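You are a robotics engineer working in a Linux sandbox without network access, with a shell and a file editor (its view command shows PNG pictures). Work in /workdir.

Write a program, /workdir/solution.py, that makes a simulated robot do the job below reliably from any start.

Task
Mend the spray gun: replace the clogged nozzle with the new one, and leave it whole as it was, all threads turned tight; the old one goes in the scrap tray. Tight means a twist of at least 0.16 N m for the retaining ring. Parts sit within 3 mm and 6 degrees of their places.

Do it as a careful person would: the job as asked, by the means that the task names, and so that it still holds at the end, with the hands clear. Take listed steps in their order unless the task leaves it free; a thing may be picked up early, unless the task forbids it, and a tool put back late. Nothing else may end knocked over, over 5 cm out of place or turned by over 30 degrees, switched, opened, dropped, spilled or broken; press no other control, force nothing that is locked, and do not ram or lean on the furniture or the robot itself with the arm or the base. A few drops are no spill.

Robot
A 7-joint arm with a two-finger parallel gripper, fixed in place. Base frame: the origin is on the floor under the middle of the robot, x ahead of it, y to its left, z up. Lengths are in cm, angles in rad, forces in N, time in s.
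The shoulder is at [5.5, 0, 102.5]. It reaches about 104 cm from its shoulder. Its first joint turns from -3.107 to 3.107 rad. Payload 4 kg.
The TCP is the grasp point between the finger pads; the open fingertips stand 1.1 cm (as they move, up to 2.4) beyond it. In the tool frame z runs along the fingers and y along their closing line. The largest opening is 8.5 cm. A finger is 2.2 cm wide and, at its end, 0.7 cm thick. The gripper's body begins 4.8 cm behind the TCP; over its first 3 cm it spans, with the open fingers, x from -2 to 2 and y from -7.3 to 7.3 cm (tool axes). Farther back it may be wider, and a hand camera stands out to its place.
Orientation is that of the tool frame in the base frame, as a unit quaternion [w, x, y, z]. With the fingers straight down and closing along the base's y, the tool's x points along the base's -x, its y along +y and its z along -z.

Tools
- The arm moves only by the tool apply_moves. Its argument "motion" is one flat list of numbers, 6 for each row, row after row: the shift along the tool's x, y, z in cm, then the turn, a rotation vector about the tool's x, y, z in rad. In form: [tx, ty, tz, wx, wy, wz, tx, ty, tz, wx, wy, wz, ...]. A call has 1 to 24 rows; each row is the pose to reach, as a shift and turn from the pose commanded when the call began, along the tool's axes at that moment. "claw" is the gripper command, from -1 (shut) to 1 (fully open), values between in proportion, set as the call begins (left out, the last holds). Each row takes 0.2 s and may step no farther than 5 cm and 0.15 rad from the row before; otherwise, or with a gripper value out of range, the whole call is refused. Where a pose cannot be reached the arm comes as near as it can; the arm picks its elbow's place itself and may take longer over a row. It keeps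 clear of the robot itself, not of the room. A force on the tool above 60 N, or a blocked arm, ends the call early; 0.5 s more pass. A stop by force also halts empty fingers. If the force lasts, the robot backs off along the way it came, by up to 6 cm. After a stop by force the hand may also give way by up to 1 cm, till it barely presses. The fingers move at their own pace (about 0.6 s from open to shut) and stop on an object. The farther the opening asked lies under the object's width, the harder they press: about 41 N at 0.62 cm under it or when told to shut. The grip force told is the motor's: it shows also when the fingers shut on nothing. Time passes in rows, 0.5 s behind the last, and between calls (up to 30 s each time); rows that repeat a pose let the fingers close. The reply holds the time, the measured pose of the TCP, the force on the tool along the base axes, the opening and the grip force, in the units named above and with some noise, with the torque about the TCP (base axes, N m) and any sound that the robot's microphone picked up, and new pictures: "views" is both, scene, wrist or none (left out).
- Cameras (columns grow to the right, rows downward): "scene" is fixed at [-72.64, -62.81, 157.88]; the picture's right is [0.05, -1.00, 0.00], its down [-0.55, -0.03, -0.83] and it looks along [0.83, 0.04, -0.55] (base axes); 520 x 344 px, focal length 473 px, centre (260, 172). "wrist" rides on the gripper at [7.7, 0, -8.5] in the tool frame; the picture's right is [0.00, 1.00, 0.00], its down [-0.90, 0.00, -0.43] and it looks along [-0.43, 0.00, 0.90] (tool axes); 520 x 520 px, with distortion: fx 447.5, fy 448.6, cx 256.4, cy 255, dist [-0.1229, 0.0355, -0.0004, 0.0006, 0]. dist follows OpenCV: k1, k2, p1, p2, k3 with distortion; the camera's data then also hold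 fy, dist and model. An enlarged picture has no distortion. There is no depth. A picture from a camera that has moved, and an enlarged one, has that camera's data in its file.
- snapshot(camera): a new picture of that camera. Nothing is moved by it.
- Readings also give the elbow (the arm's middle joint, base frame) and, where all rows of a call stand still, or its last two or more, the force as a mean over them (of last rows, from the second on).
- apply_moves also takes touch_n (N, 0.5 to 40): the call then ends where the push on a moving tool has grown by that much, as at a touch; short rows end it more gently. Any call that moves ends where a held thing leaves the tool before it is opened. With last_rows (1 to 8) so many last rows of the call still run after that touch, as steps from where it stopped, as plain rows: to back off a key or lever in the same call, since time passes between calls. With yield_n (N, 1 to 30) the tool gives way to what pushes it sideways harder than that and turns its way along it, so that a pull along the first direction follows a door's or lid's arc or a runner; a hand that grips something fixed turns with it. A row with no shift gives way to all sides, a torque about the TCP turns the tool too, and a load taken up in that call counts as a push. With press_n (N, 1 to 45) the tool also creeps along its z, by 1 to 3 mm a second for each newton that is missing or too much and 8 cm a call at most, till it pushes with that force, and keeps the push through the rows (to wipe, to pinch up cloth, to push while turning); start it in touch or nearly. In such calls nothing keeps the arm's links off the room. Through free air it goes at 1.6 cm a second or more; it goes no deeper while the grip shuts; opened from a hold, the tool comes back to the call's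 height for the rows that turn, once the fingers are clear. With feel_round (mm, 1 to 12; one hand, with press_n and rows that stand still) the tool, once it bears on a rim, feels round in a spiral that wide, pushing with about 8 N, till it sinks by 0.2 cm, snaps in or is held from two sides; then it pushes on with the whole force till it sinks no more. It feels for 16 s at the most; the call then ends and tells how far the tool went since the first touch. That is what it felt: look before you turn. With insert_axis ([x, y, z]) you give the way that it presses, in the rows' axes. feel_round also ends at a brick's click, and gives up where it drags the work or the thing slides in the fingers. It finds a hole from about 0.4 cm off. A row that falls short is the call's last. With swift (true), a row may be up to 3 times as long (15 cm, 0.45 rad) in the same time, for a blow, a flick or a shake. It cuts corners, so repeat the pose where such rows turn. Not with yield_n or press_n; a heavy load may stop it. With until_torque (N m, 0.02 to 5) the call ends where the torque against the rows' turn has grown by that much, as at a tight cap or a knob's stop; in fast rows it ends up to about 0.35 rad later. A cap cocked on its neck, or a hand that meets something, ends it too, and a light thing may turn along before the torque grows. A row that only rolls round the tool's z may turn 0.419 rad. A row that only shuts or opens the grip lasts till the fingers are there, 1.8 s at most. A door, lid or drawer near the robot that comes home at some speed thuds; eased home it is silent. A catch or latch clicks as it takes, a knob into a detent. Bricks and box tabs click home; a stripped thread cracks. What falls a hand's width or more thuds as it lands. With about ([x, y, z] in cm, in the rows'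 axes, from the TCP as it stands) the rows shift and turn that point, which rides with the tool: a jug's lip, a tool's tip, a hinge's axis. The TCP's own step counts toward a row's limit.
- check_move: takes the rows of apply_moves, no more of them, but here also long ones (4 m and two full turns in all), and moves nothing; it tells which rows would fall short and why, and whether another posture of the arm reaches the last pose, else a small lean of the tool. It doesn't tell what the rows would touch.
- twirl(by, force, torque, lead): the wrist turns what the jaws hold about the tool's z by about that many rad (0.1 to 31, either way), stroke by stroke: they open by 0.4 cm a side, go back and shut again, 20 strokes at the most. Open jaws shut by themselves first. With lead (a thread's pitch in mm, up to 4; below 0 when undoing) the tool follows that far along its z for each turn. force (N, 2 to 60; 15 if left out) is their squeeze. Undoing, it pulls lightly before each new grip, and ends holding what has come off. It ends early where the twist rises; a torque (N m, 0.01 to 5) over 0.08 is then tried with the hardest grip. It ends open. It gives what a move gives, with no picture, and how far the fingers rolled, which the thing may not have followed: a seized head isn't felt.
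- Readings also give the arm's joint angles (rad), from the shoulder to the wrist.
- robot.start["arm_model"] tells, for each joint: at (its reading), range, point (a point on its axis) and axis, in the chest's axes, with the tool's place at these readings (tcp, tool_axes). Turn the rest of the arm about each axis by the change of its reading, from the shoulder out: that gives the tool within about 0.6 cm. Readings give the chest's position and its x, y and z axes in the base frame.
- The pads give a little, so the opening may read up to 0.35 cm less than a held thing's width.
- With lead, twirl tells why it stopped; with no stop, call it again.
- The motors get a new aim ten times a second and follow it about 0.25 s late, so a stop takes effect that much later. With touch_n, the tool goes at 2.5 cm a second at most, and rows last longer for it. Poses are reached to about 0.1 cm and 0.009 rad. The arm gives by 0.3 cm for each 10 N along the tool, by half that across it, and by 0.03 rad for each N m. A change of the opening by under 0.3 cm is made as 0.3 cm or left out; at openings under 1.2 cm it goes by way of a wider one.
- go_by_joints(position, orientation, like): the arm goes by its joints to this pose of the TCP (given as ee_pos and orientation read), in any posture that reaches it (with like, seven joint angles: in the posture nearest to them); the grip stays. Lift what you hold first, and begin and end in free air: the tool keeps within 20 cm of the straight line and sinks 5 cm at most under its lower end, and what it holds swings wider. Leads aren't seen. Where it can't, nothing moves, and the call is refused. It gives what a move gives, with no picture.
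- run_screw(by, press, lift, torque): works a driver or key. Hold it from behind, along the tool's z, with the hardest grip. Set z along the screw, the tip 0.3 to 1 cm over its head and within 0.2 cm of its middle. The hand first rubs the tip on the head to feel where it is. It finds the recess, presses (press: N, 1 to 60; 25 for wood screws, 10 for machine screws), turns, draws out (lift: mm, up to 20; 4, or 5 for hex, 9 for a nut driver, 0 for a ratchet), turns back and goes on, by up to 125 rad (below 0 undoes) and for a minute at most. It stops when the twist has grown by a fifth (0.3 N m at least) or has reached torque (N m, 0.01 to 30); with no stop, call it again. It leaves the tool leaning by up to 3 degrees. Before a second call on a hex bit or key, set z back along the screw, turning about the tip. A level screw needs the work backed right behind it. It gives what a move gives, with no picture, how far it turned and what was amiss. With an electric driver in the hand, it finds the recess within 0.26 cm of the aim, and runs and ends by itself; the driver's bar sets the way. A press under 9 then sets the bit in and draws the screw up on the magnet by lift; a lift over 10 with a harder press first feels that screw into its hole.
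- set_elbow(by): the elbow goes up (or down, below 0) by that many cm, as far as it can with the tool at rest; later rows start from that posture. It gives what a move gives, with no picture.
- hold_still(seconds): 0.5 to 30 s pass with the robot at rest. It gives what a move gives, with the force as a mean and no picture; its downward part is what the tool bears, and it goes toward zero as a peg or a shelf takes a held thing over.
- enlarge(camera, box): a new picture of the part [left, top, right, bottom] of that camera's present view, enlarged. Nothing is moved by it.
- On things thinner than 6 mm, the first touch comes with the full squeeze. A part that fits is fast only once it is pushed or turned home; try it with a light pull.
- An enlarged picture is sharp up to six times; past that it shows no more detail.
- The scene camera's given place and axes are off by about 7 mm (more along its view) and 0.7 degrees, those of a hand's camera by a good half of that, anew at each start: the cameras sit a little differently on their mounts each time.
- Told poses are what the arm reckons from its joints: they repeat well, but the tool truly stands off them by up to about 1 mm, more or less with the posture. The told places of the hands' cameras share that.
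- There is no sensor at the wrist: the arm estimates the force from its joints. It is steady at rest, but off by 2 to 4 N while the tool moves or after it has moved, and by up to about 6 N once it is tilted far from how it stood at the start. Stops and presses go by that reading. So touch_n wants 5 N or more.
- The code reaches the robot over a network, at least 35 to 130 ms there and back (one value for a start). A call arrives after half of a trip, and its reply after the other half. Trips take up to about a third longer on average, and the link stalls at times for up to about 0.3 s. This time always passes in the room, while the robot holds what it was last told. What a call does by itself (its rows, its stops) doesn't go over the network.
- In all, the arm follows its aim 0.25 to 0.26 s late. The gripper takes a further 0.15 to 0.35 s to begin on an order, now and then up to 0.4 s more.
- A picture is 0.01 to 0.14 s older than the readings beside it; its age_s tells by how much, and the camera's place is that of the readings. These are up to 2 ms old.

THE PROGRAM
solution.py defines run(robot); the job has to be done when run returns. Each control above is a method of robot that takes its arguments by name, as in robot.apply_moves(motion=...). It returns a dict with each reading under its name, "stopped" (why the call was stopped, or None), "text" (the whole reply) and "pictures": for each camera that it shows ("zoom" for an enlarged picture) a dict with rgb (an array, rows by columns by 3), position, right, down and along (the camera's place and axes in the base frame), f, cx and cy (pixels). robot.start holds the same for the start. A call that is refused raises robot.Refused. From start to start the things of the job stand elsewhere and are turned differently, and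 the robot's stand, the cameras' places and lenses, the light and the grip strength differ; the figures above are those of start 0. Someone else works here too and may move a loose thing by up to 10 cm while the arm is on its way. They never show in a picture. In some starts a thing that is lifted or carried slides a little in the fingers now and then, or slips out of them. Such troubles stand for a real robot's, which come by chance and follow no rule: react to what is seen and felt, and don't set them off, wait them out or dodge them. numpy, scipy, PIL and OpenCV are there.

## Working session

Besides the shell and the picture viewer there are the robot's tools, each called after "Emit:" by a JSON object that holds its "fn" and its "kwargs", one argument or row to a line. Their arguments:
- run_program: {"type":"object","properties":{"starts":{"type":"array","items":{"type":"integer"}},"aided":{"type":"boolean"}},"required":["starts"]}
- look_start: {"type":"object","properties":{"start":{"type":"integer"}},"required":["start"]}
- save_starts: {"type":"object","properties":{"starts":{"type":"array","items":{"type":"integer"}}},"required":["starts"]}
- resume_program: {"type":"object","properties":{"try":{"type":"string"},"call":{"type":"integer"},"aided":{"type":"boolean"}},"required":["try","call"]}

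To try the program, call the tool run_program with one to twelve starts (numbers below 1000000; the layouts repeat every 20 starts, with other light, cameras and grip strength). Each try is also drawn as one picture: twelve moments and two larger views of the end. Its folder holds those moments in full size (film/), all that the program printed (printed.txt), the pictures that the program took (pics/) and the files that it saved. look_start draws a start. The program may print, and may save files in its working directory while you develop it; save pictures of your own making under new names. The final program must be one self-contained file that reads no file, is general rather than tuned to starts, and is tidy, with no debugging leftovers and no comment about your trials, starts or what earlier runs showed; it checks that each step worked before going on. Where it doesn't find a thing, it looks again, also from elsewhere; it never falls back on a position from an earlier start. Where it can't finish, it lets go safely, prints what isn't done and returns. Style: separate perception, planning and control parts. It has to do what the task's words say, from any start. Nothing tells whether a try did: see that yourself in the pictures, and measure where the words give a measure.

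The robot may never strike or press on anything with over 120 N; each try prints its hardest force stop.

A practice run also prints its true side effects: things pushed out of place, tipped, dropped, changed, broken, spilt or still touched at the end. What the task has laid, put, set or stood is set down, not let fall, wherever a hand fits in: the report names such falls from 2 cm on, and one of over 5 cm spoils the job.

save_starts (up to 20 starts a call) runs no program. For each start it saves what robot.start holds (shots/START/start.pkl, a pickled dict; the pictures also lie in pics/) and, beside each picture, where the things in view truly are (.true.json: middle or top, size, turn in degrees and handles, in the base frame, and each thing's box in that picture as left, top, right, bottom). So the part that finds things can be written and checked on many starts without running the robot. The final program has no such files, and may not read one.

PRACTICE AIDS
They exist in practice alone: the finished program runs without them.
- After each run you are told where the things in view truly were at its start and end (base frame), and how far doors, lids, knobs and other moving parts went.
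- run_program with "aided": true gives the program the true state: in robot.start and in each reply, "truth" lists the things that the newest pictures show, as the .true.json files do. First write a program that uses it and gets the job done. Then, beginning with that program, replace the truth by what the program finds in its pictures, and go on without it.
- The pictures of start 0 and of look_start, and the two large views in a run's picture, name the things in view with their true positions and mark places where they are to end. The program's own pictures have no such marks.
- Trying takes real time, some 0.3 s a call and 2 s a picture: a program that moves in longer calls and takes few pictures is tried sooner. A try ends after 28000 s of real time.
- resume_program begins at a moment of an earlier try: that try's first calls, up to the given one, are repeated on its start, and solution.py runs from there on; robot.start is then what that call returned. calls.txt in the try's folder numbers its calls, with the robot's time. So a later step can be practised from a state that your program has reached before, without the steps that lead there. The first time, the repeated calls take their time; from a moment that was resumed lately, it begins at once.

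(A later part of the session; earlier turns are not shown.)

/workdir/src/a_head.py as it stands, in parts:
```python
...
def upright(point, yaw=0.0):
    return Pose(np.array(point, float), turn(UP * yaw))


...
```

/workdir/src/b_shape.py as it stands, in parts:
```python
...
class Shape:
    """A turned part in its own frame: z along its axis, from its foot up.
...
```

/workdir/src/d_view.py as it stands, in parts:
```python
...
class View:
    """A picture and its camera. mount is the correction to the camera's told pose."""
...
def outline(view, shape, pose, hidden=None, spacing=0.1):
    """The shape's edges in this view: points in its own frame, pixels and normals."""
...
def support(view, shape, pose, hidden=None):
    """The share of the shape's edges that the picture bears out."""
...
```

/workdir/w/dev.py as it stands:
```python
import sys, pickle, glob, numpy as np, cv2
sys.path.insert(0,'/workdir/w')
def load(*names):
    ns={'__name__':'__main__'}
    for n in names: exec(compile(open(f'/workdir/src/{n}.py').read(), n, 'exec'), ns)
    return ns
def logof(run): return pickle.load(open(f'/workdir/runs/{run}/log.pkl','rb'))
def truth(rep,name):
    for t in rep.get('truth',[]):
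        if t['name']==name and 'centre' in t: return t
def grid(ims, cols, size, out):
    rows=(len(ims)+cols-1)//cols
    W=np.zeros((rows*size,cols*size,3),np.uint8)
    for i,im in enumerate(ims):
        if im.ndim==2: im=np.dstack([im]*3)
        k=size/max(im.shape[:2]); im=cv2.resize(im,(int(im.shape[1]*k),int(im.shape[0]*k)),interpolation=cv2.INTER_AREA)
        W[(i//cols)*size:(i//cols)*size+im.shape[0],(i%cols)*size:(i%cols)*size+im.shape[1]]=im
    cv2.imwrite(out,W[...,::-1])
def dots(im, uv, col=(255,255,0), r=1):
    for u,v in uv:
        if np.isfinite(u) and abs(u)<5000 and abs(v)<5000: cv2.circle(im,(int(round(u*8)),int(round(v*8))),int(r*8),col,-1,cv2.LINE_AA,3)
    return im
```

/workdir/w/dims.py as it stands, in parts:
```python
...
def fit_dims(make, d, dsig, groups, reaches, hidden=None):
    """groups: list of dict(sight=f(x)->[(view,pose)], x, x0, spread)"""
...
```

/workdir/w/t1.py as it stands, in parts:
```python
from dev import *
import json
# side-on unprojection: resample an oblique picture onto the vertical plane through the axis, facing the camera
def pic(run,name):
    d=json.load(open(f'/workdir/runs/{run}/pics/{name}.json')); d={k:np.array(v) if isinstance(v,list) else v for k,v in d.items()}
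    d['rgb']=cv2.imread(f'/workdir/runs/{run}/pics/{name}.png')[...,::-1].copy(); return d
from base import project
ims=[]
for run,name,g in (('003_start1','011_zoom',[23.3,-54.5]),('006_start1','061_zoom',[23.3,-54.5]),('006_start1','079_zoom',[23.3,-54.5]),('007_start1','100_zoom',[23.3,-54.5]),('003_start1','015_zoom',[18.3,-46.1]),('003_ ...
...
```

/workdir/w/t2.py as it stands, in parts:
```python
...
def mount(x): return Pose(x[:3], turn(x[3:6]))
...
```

```bash
cd /workdir/w; python3 - <<'EOF'
s=open('dev.py').read()
s=s.replace("    return ns\n","    ns.pop('__name__')\n    return ns\n")
s+='''
import json
def pic(run,name):
    d=json.load(open(f'/workdir/runs/{run}/pics/{name}.json')); d={k:np.array(v) if isinstance(v,list) else v for k,v in d.items()}
    d['rgb']=cv2.imread(f'/workdir/runs/{run}/pics/{name}.png')[...,::-1].copy(); return d
np.set_printoptions(suppress=True,linewidth=200)
'''
open('dev.py','w').write(s)
EOF
ls ../runs/008_start1/pics/*zoom.png
cat > t5.py <<'EOF'
from dims import *
import t2
cal=pickle.load(open('cal3.pkl','rb')); M=t2.mount(cal[1]); G=cal[1][6:8]
ims=[]
def job(make,d,sig,items,reaches=(.12,.1,.08,.06,.05,.04,.04)):
    groups=[]
    for run,name,p,yaw,sp in items:
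        v=View(pic(run,name),M); p=np.array(p,float)
        sight=lambda x,v=v,p=p,yaw=yaw:[(v,upright(p+x[:3],np.radians(yaw)+x[3]))]
        groups.append(dict(sight=sight,x=np.zeros(4),x0=np.zeros(4),spread=np.array(sp)))
    d=fit_dims(make,np.array(d),np.array(sig),groups,reaches)
    for g in groups:
        v,p=g['sight'](g['x'])[0]; print('   ',np.round(p.p,3),round(support(v,make(d),p),2)); ims.append(dots(v.rgb.copy(),outline(v,make(d),p)[1],r=0.8))
def NECK(d):
    r,rt,ch,h,cb,b,bd=d
    return Shape([(r,-h),(r,-ch),(rt,0)],[(rt,0),(cb,0),(b,-bd),(r,-ch),(r,-h)],bore=[(b,-h),(b,-bd),(cb,0)])
s=[.05,.05,.05,.001]
job(NECK,[1.75,1.62,.13,1.25,.62,.52,.1],[.2]*7,[('007_start1','100_zoom',[*G,82.6],0,s),('007_start1','103_zoom',[*G,82.6],0,s),('007_start1','091_zoom',[*G,82.6],0,s)])
def CAP(d):
    fr,ft,cz,cc=d
    return Shape([(fr,0),(fr,ft),(1.325,ft+1e-3),(1.325,cz-cc),(1.105,cz)],[(fr,0),(fr,ft),(1.105,cz),(.213,cz)],horn=(.622,.935,1.174,.393,cz,cz+.857))
job(CAP,[1.7,.35,2.69,.45],[.2]*4,[('006_start1','061_zoom',[G[0]+.08,G[1]+.08,82.6],45,[.1,.1,.05,.1]),('006_start1','076_zoom',[22.53,-41.06,74],45,[.1,.1,.05,.1])])
def NOZ(d):
    rs,z1,rb,z2,z3,rc,z4,rt,H=d
    return Shape([(rs,0),(rs,z1),(rb,z2),(rb,z3),(rc,z4),(rt,H)],[(rt,H)])
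job(NOZ,[.48,1.0,.78,1.2,2.4,.22,3.15,.16,3.5],[.2]*8+[.03],[('006_start1','079_zoom',[*G,81.5],0,[.05,.05,.1,.001]),('003_start1','015_zoom',[18.3,-46.18,74],0,[.1,.1,.05,.001]),('006_start1','082_zoom',[*G,81.5],0,[.05,.05,.1,.001])])
def RING(d):
    r,ch,H,lip,z0=d
    return Shape([(r,z0),(r,H-ch),(2.06,H)],[(2.06,H),(1.394,H),(1.394,H-lip)],bore=[(1.8,z0),(1.8,H-lip-1e-3),(1.394,H-lip),(1.394,H)])
job(RING,[2.23,.2,1.7,.35,.05],[.2,.1,.03,.2,.1],[('006_start1','057_zoom',[10.56,-53.2,74],0,[.1,.1,.05,.001])])
grid(ims,4,390,'m.png')
EOF
python3 t5.py | grep -v '^0.1\|^0.08\|^0.06\|^0.05'
```

```text
../runs/008_start1/pics/105_zoom.png
../runs/008_start1/pics/108_zoom.png
../runs/008_start1/pics/112_zoom.png
../runs/008_start1/pics/116_zoom.png
../runs/008_start1/pics/121_zoom.png
0.04 0.31 [1.787, 1.68, 0.193, 1.241, 0.634, 0.557, 0.15]
0.04 0.29 [1.788, 1.68, 0.191, 1.24, 0.634, 0.554, 0.145]
    [ 23.295 -54.572  82.574] 0.85
    [ 23.337 -54.632  82.619] 0.95
    [ 23.302 -54.601  82.585] 0.9
0.04 0.36 [1.723, 0.392, 2.699, 0.501]
0.04 0.36 [1.723, 0.392, 2.699, 0.495]
    [ 23.331 -54.54   82.568] 0.83
    [ 22.525 -41.109  73.969] 0.89
0.04 0.22 [0.456, 1.0, 0.802, 1.06, 2.364, 0.225, 3.17, 0.161, 3.476]
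0.04 0.23 [0.454, 1.0, 0.802, 1.061, 2.365, 0.225, 3.171, 0.161, 3.477]
    [ 23.291 -54.586  81.485] 0.78
    [ 18.274 -46.223  73.999] 0.78
    [ 23.311 -54.61   81.454] 0.86
0.04 0.38 [2.26, 0.218, 1.666, 0.011, 0.056]
0.04 0.39 [2.259, 0.219, 1.666, 0.011, 0.064]
    [ 10.565 -53.208  73.908] 0.86
```

View /workdir/w/m.png

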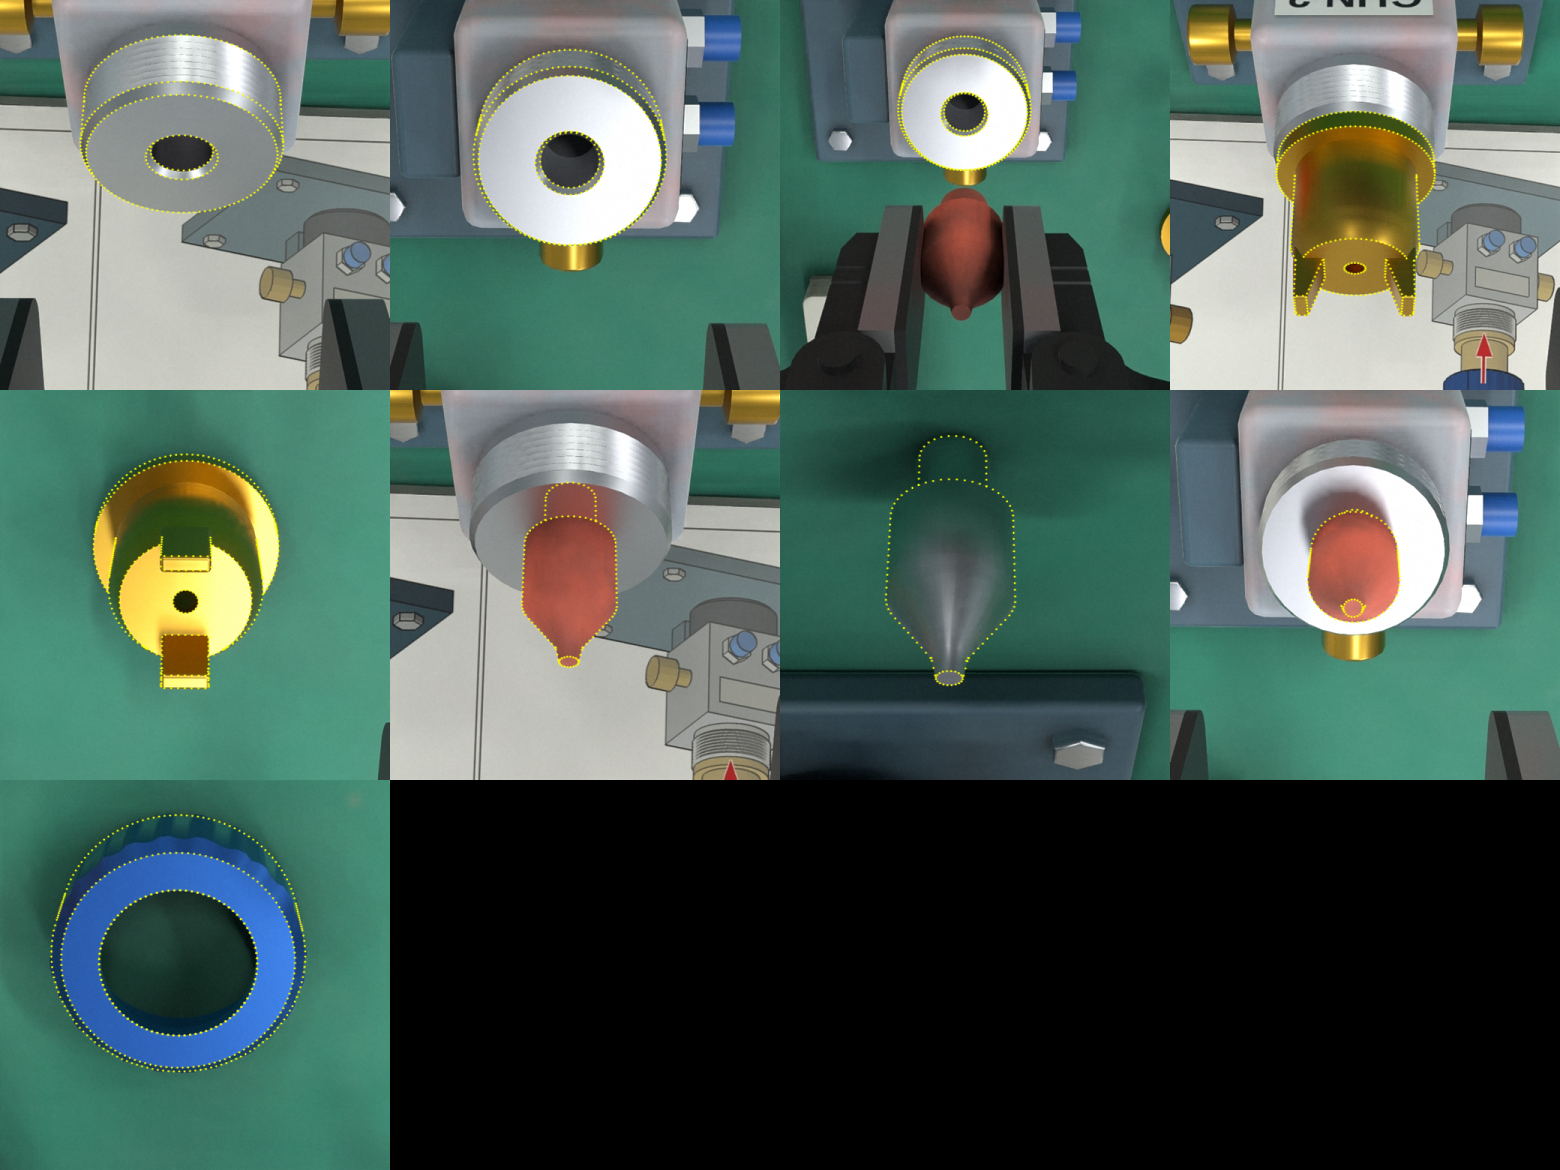

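```bash
cd /workdir; ls; ls src w runs; cat src/a_head.py src/b_shape.py src/d_view.py
```

```text
pics
runs
shots
solution.py
src
start0
w
runs:
002_start1
003_start1
004_start1
005_start1
006_start1
007_start1
008_start1
009_start1
010_start0
010_start1
010_start10
010_start13
010_start17
010_start19
010_start2
010_start3
010_start4
010_start7

src:
a_head.py
b_shape.py
d_view.py

w:
base.py
cal.pkl
cal2.pkl
cal3.pkl
dev.py
dims.py
log.py
m.png
mont.py
scenes0.png
scenes1.png
t1.py
t2.py
t3.py
t4.py
t5.py
"""Mend the spray gun: swap the clogged nozzle for the new one and close the gun again.

Lengths are in cm, angles in rad, places in the robot's base frame. The file has four parts:
the models of the parts, perception, planning and control; the job itself comes last.
"""
import itertools
from dataclasses import dataclass, replace

import cv2
import numpy as np
from scipy import ndimage
from scipy.optimize import least_squares
from scipy.spatial.transform import Rotation

UP = np.array([0.0, 0.0, 1.0])


class Trouble(Exception):
    """A step could not be done."""


def unit(v):
    return v / np.linalg.norm(v, axis=-1, keepdims=True)


def wrap(angle, period=2 * np.pi):
    """The equivalent angle nearest to zero."""
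    return (angle + period / 2) % period - period / 2


def turn(rotvec):
    return Rotation.from_rotvec(rotvec).as_matrix()


def level(heading):
    """The horizontal unit vector with that heading."""
    return np.array([np.cos(heading), np.sin(heading), 0.0])


def at_height(point, z):
    return np.array([point[0], point[1], z])


@dataclass(frozen=True)
class Pose:
    """A frame: its origin and its axes, as columns."""
    p: np.ndarray
    R: np.ndarray

    def __matmul__(self, other):
        return Pose(self.apply(other.p), self.R @ other.R)

    def apply(self, points):
        return np.asarray(points, float) @ self.R.T + self.p

    def inverse(self):
        return Pose(-self.R.T @ self.p, self.R.T)

    @property
    def axis(self):
        return self.R[:, 2]

    @property
    def yaw(self):
        return float(np.arctan2(self.R[1, 0], self.R[0, 0]))

    @property
    def tilt(self):
        return float(np.arccos(np.clip(self.R[2, 2], -1, 1)))


def upright(point, yaw=0.0):
    return Pose(np.array(point, float), turn(UP * yaw))


IDENTITY = upright([0, 0, 0])


# ======================================================================================
# Models of the parts
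# ======================================================================================

class Shape:
    """A turned part in its own frame: z along its axis, from its foot up.

    skin and bore are its outer and inner profiles as (radius, z), from the foot up; rims are the
    sharp circular edges; horn is (inner x at the root, inner x at the top, outer x, half width,
    z of the root, z of the top) of the two horns that stand on its x axis.
    """

    def __init__(self, skin, rims, bore=None, horn=None):
        self.skin = np.array(skin, float)
        self.rims = rims
        self.bore = None if bore is None else np.array(bore, float)
        self.horn = horn
        self.radius = self.skin[:, 0].max()
        self.height = horn[5] if horn else self.skin[-1, 1]

    def holds(self, points):
        """Which of these points lie within the material."""
        x, y, z = np.moveaxis(points, -1, 0)
        r = np.hypot(x, y)
        skim = 0.012
        inside = (r < np.interp(z, self.skin[:, 1], self.skin[:, 0]) - skim)
        inside &= (z > self.skin[0, 1] + skim) & (z < self.skin[-1, 1] - skim)
        if self.bore is not None:
            inside &= r > np.interp(z, self.bore[:, 1], self.bore[:, 0]) + skim
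        if self.horn:
            root, tip, outer, half, low, high = self.horn
            inside |= ((abs(x) > np.interp(z, [low, high], [root, tip]) + skim) & (abs(x) < outer - skim)
                       & (abs(y) < half - skim) & (z > low - 0.2) & (z < high - skim))
        return inside

    def edges(self, eye, spacing=0.1):
        """Points and tangents of the edges that can be seen from eye."""
        lines = self._flanks(eye) + self._horn_lines()
        pieces = [self._circle(r, z, spacing) for r, z in self.rims] + self._shoulders(eye, spacing)
        for a, b in lines:
            count = max(1, int(np.linalg.norm(b - a) / spacing))
            share = (np.arange(count)[:, None] + 0.5) / count
            pieces.append((a + share * (b - a), np.tile(unit(b - a), (count, 1))))
        points, tangents = (np.concatenate(column) for column in zip(*pieces))
        steps = np.geomspace(0.03, 5.0, 40)[:, None, None]
        seen = ~self.holds(points + steps * unit(eye - points)).any(axis=0)
        return points[seen], tangents[seen]

    @staticmethod
    def _circle(r, z, spacing):
        angle = np.linspace(0, 2 * np.pi, max(20, int(2 * np.pi * r / spacing)), endpoint=False)
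        c, s = np.cos(angle), np.sin(angle)
        return np.c_[r * c, r * s, np.full_like(c, z)], np.c_[-s, c, np.zeros_like(c)]

    def _flanks(self, eye):
        """The straight outlines of the cones and cylinders."""
        lines = []
        for (r0, z0), (r1, z1) in zip(self.skin[:-1], self.skin[1:]):
            if z1 - z0 > 0.05:
                cosine = (r0 + (r1 - r0) / (z1 - z0) * (eye[2] - z0)) / max(np.hypot(*eye[:2]), 1e-6)
                for side in (-1, 1) if abs(cosine) < 1 else ():
                    out = level(np.arctan2(eye[1], eye[0]) + side * np.arccos(cosine))
                    lines.append((r0 * out + z0 * UP, r1 * out + z1 * UP))
        return lines

    def _shoulders(self, eye, spacing):
        """The arcs along which a blunt corner of the profile makes the outline."""
        profile = np.vstack([[0, self.skin[0, 1]], self.skin, [0, self.skin[-1, 1]]])
        arcs = []
        for before, (r, z), after in zip(profile, profile[1:], profile[2:]):
            if (r, z) not in self.rims:
                points, tangents = self._circle(r, z, spacing)
                sight = eye - points
                outward = (sight[:, :2] * points[:, :2]).sum(axis=1) / r
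                faces = [dz * outward - dr * sight[:, 2] > 0 for dr, dz in ((r, z) - before, after - (r, z))]
                arcs.append((points[faces[0] != faces[1]], tangents[faces[0] != faces[1]]))
        return arcs

    def _horn_lines(self):
        if not self.horn:
            return []
        root, tip, outer, half, low, high = self.horn
        lines = [((tip, -half, high), (tip, half, high)), ((outer, -half, high), (outer, half, high)),
                 ((root, -half, low), (root, half, low))]
        for y in (-half, half):
            lines += [((tip, y, high), (outer, y, high)), ((root, y, low), (tip, y, high)),
                      ((outer, y, low), (outer, y, high))]
        return [tuple(np.array(line) * [side, 1, 1]) for line in lines for side in (-1, 1)]


# ======================================================================================
# Perception
# ======================================================================================

class View:
    """A picture and its camera. mount is the correction to the camera's told pose."""

    def __init__(self, picture, mount=IDENTITY):
        self.rgb = picture["rgb"]
        self.told = Pose(np.array(picture["position"], float),
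                         np.column_stack([picture[k] for k in ("right", "down", "along")]))
        self.camera = self.told @ mount
        self.focal = np.array([picture["f"], picture.get("fy", picture["f"])])
        self.centre = np.array([picture["cx"], picture["cy"]]) - 0.5
        self.lens = np.array(picture.get("dist", np.zeros(5)), float)
        self.size = np.array(self.rgb.shape[1::-1])
        self._slopes = None

    def _distort(self, xy):
        k1, k2, p1, p2, k3 = self.lens
        x, y = xy[..., 0], xy[..., 1]
        r2 = x * x + y * y
        radial = 1 + r2 * (k1 + r2 * (k2 + r2 * k3))
        return np.stack([x * radial + 2 * p1 * x * y + p2 * (r2 + 2 * x * x),
                         y * radial + 2 * p2 * x * y + p1 * (r2 + 2 * y * y)], axis=-1)

    def pixels(self, points):
        local = self.camera.inverse().apply(points)
        xy = np.clip(local[..., :2] / np.maximum(local[..., 2:], 1e-3), -2, 2)
        return self._distort(xy) * self.focal + self.centre

    def rays(self, pixels):
        seen = (np.asarray(pixels, float) - self.centre) / self.focal
        xy = seen
        for _ in range(8):
            xy = xy + seen - self._distort(xy)
        return unit(np.concatenate([xy, np.ones_like(xy[..., :1])], axis=-1) @ self.camera.R.T)

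    def on_plane(self, pixels, z):
        """Where the rays of these pixels meet the level plane at height z."""
        rays = self.rays(pixels)
        return self.camera.p + rays * (z - self.camera.p[2]) / np.minimum(rays[..., 2:], -1e-3)

    def scale(self, point):
        """Pixels per cm at that point."""
        return self.focal[0] / max((point - self.camera.p) @ self.camera.axis, 1.0)

    def shows(self, pixels, margin=0):
        return ((pixels >= margin) & (pixels <= self.size - 1 - margin)).all(axis=-1)

    @property
    def slopes(self):
        """The colour gradient's tensor (xx, xy, yy) at each pixel, in units of the grain."""
        if self._slopes is None:
            smooth = cv2.GaussianBlur(self.rgb.astype(np.float32), (0, 0), 1.2)
            gx, gy = (cv2.Sobel(smooth, cv2.CV_32F, dx, 1 - dx, scale=1 / 8) for dx in (1, 0))
            tensor = np.dstack([(gx * gx).sum(2), (gx * gy).sum(2), (gy * gy).sum(2)])
            grain = np.percentile(tensor[..., 0] + tensor[..., 2], 30)
            self._slopes = tensor / np.clip(grain, 0.08, 0.6)
        return self._slopes


def sample(image, pixels):
    """The image's values at these pixels, interpolated; zero outside it."""
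    pixels = np.asarray(pixels, np.float32)
    flat = pixels.reshape(-1, 2)
    rows = np.pad(flat, ((0, -len(flat) % 512), (0, 0))).reshape(-1, 512, 2)
    values = cv2.remap(image, rows, None, cv2.INTER_LINEAR).reshape(rows.size // 2, -1)[:len(flat)]
    return values.reshape(pixels.shape[:-1] + image.shape[2:])


def across(slopes, normals):
    """The squared gradient along the normals."""
    nx, ny = normals[..., 0], normals[..., 1]
    return np.maximum(slopes[..., 0] * nx * nx + 2 * slopes[..., 1] * nx * ny + slopes[..., 2] * ny * ny, 0)


def edginess(slopes, normals):
    """From 0 to 1: how surely an edge with that normal is there."""
    strength = across(slopes, normals)
    aligned = np.maximum(3 * strength - 2 * (slopes[..., 0] + slopes[..., 2]), 0)
    return aligned / (strength + 6.0)


# ---- fitting a shape's edges to pictures ---------------------------------------------

def outline(view, shape, pose, hidden=None, spacing=0.1):
    """The shape's edges in this view: points in its own frame, pixels and normals."""
    own, tangents = shape.edges(pose.inverse().apply(view.camera.p), spacing)
    points = pose.apply(own)
    pixels = view.pixels(points)
    along = view.pixels(pose.apply(own + 0.01 * tangents)) - pixels
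    keep = view.shows(pixels, 3) & (np.linalg.norm(along, axis=1) > 0.002 * view.scale(pose.p))
    if hidden is not None:
        steps = np.linspace(0.05, 5.0, 30)[:, None, None]
        keep &= ~hidden(points + steps * unit(view.camera.p - points)).any(axis=0)
    return own[keep], pixels[keep], unit(along[keep])[:, ::-1] * [1, -1]


def best_shift(view, shape, pose, reach, hidden=None):
    """Slides the outline over the picture by up to reach cm: its best score and pixel shift."""
    _, pixels, normals = outline(view, shape, pose, hidden, 0.15)
    if len(pixels) < 10:
        return 0.0, np.zeros(2)
    scale = view.scale(pose.p)
    stride = max(1, int(scale / 35))
    span = int(np.ceil(reach * scale / stride))
    sector = np.round(np.arctan2(normals[:, 1], normals[:, 0]) / np.pi * 12).astype(int) % 12
    total = np.zeros((2 * span + 1, 2 * span + 1), np.float32)
    for k in np.unique(sector):
        normal = level(k * np.pi / 12)[:2].astype(np.float32)
        edge = cv2.dilate(edginess(view.slopes, normal), np.ones((2 * (stride // 2) + 1,) * 2))
        edge = cv2.GaussianBlur(edge, (0, 0), 0.7 * stride)[::stride, ::stride]
        edge = np.pad(edge, span + 1)
        for u, v in np.round(pixels[sector == k] / stride).astype(int) + 1:
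            total += edge[v:v + 2 * span + 1, u:u + 2 * span + 1]
    v, u = np.unravel_index(total.argmax(), total.shape)
    return float(total[v, u]) / len(pixels), (np.array([u, v]) - span) * float(stride)


def nearest_edges(view, pixels, normals, reach):
    """For each outline point, the picture's best edge along its normal: its pixel and its weight."""
    steps = np.arange(-np.ceil(reach), np.ceil(reach) + 0.1, 0.5)
    slopes = sample(view.slopes, pixels[:, None] + steps[:, None] * normals[:, None])
    strength = np.sqrt(across(slopes, normals[:, None]))
    sure = edginess(slopes, normals[:, None])
    left, middle, right = strength[:, :-2], strength[:, 1:-1], strength[:, 2:]
    merit = ((middle >= left) & (middle > right)) * sure[:, 1:-1] * middle ** 0.25
    merit *= np.exp(-(steps[1:-1] / reach) ** 2)
    pick = np.arange(len(pixels)), merit.argmax(axis=1)
    bend = np.minimum(left[pick] - 2 * middle[pick] + right[pick], -1e-6)
    offset = steps[1:-1][pick[1]] + np.clip(0.25 * (left[pick] - right[pick]) / bend, -0.25, 0.25)
    return pixels + offset[:, None] * normals, np.where(merit[pick] > 0, sure[:, 1:-1][pick], 0.0)


def fit_edges(sightings, start, spread, hidden=None, reaches=(0.15, 0.1, 0.06, 0.04)):
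    """Fits parameters so that edges fall on the pictures' edges.

    sightings(x) lists (view, shape, pose) for the parameters x; spread is how far each of them is
    expected to lie from start. Returns the parameters and the share of the edges that were found.
    """
    start = np.array(start, float)
    x = start
    for reach in reaches:
        matches = []
        for view, shape, pose in sightings(x):
            own, pixels, normals = outline(view, shape, pose, hidden)
            if len(own) < 10:
                return start, 0.0
            slack = max(reach * view.scale(pose.p), 2.0)
            matches.append((own, normals, slack / 3, *nearest_edges(view, pixels, normals, slack)))

        def misses(x):
            parts = [(x - start) / spread]
            for (view, _, pose), (own, normals, slack, found, weight) in zip(sightings(x), matches):
                miss = ((view.pixels(pose.apply(own)) - found) * normals).sum(axis=1) / slack
                parts.append(weight * np.sign(miss) * np.sqrt(np.log1p(miss ** 2)))
            return np.concatenate(parts)

        x = least_squares(misses, x, x_scale=spread, max_nfev=12).x
    return x, float(np.mean([support(*sighting, hidden) for sighting in sightings(x)]))


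def support(view, shape, pose, hidden=None):
    """The share of the shape's edges that the picture bears out."""
    _, pixels, normals = outline(view, shape, pose, hidden)
    if len(pixels) < 10:
        return 0.0
    slack = max(0.03 * view.scale(pose.p), 1.2)
    found, weight = nearest_edges(view, pixels, normals, slack + 1)
    return float(np.mean(weight * (np.linalg.norm(found - pixels, axis=1) < slack)))
```

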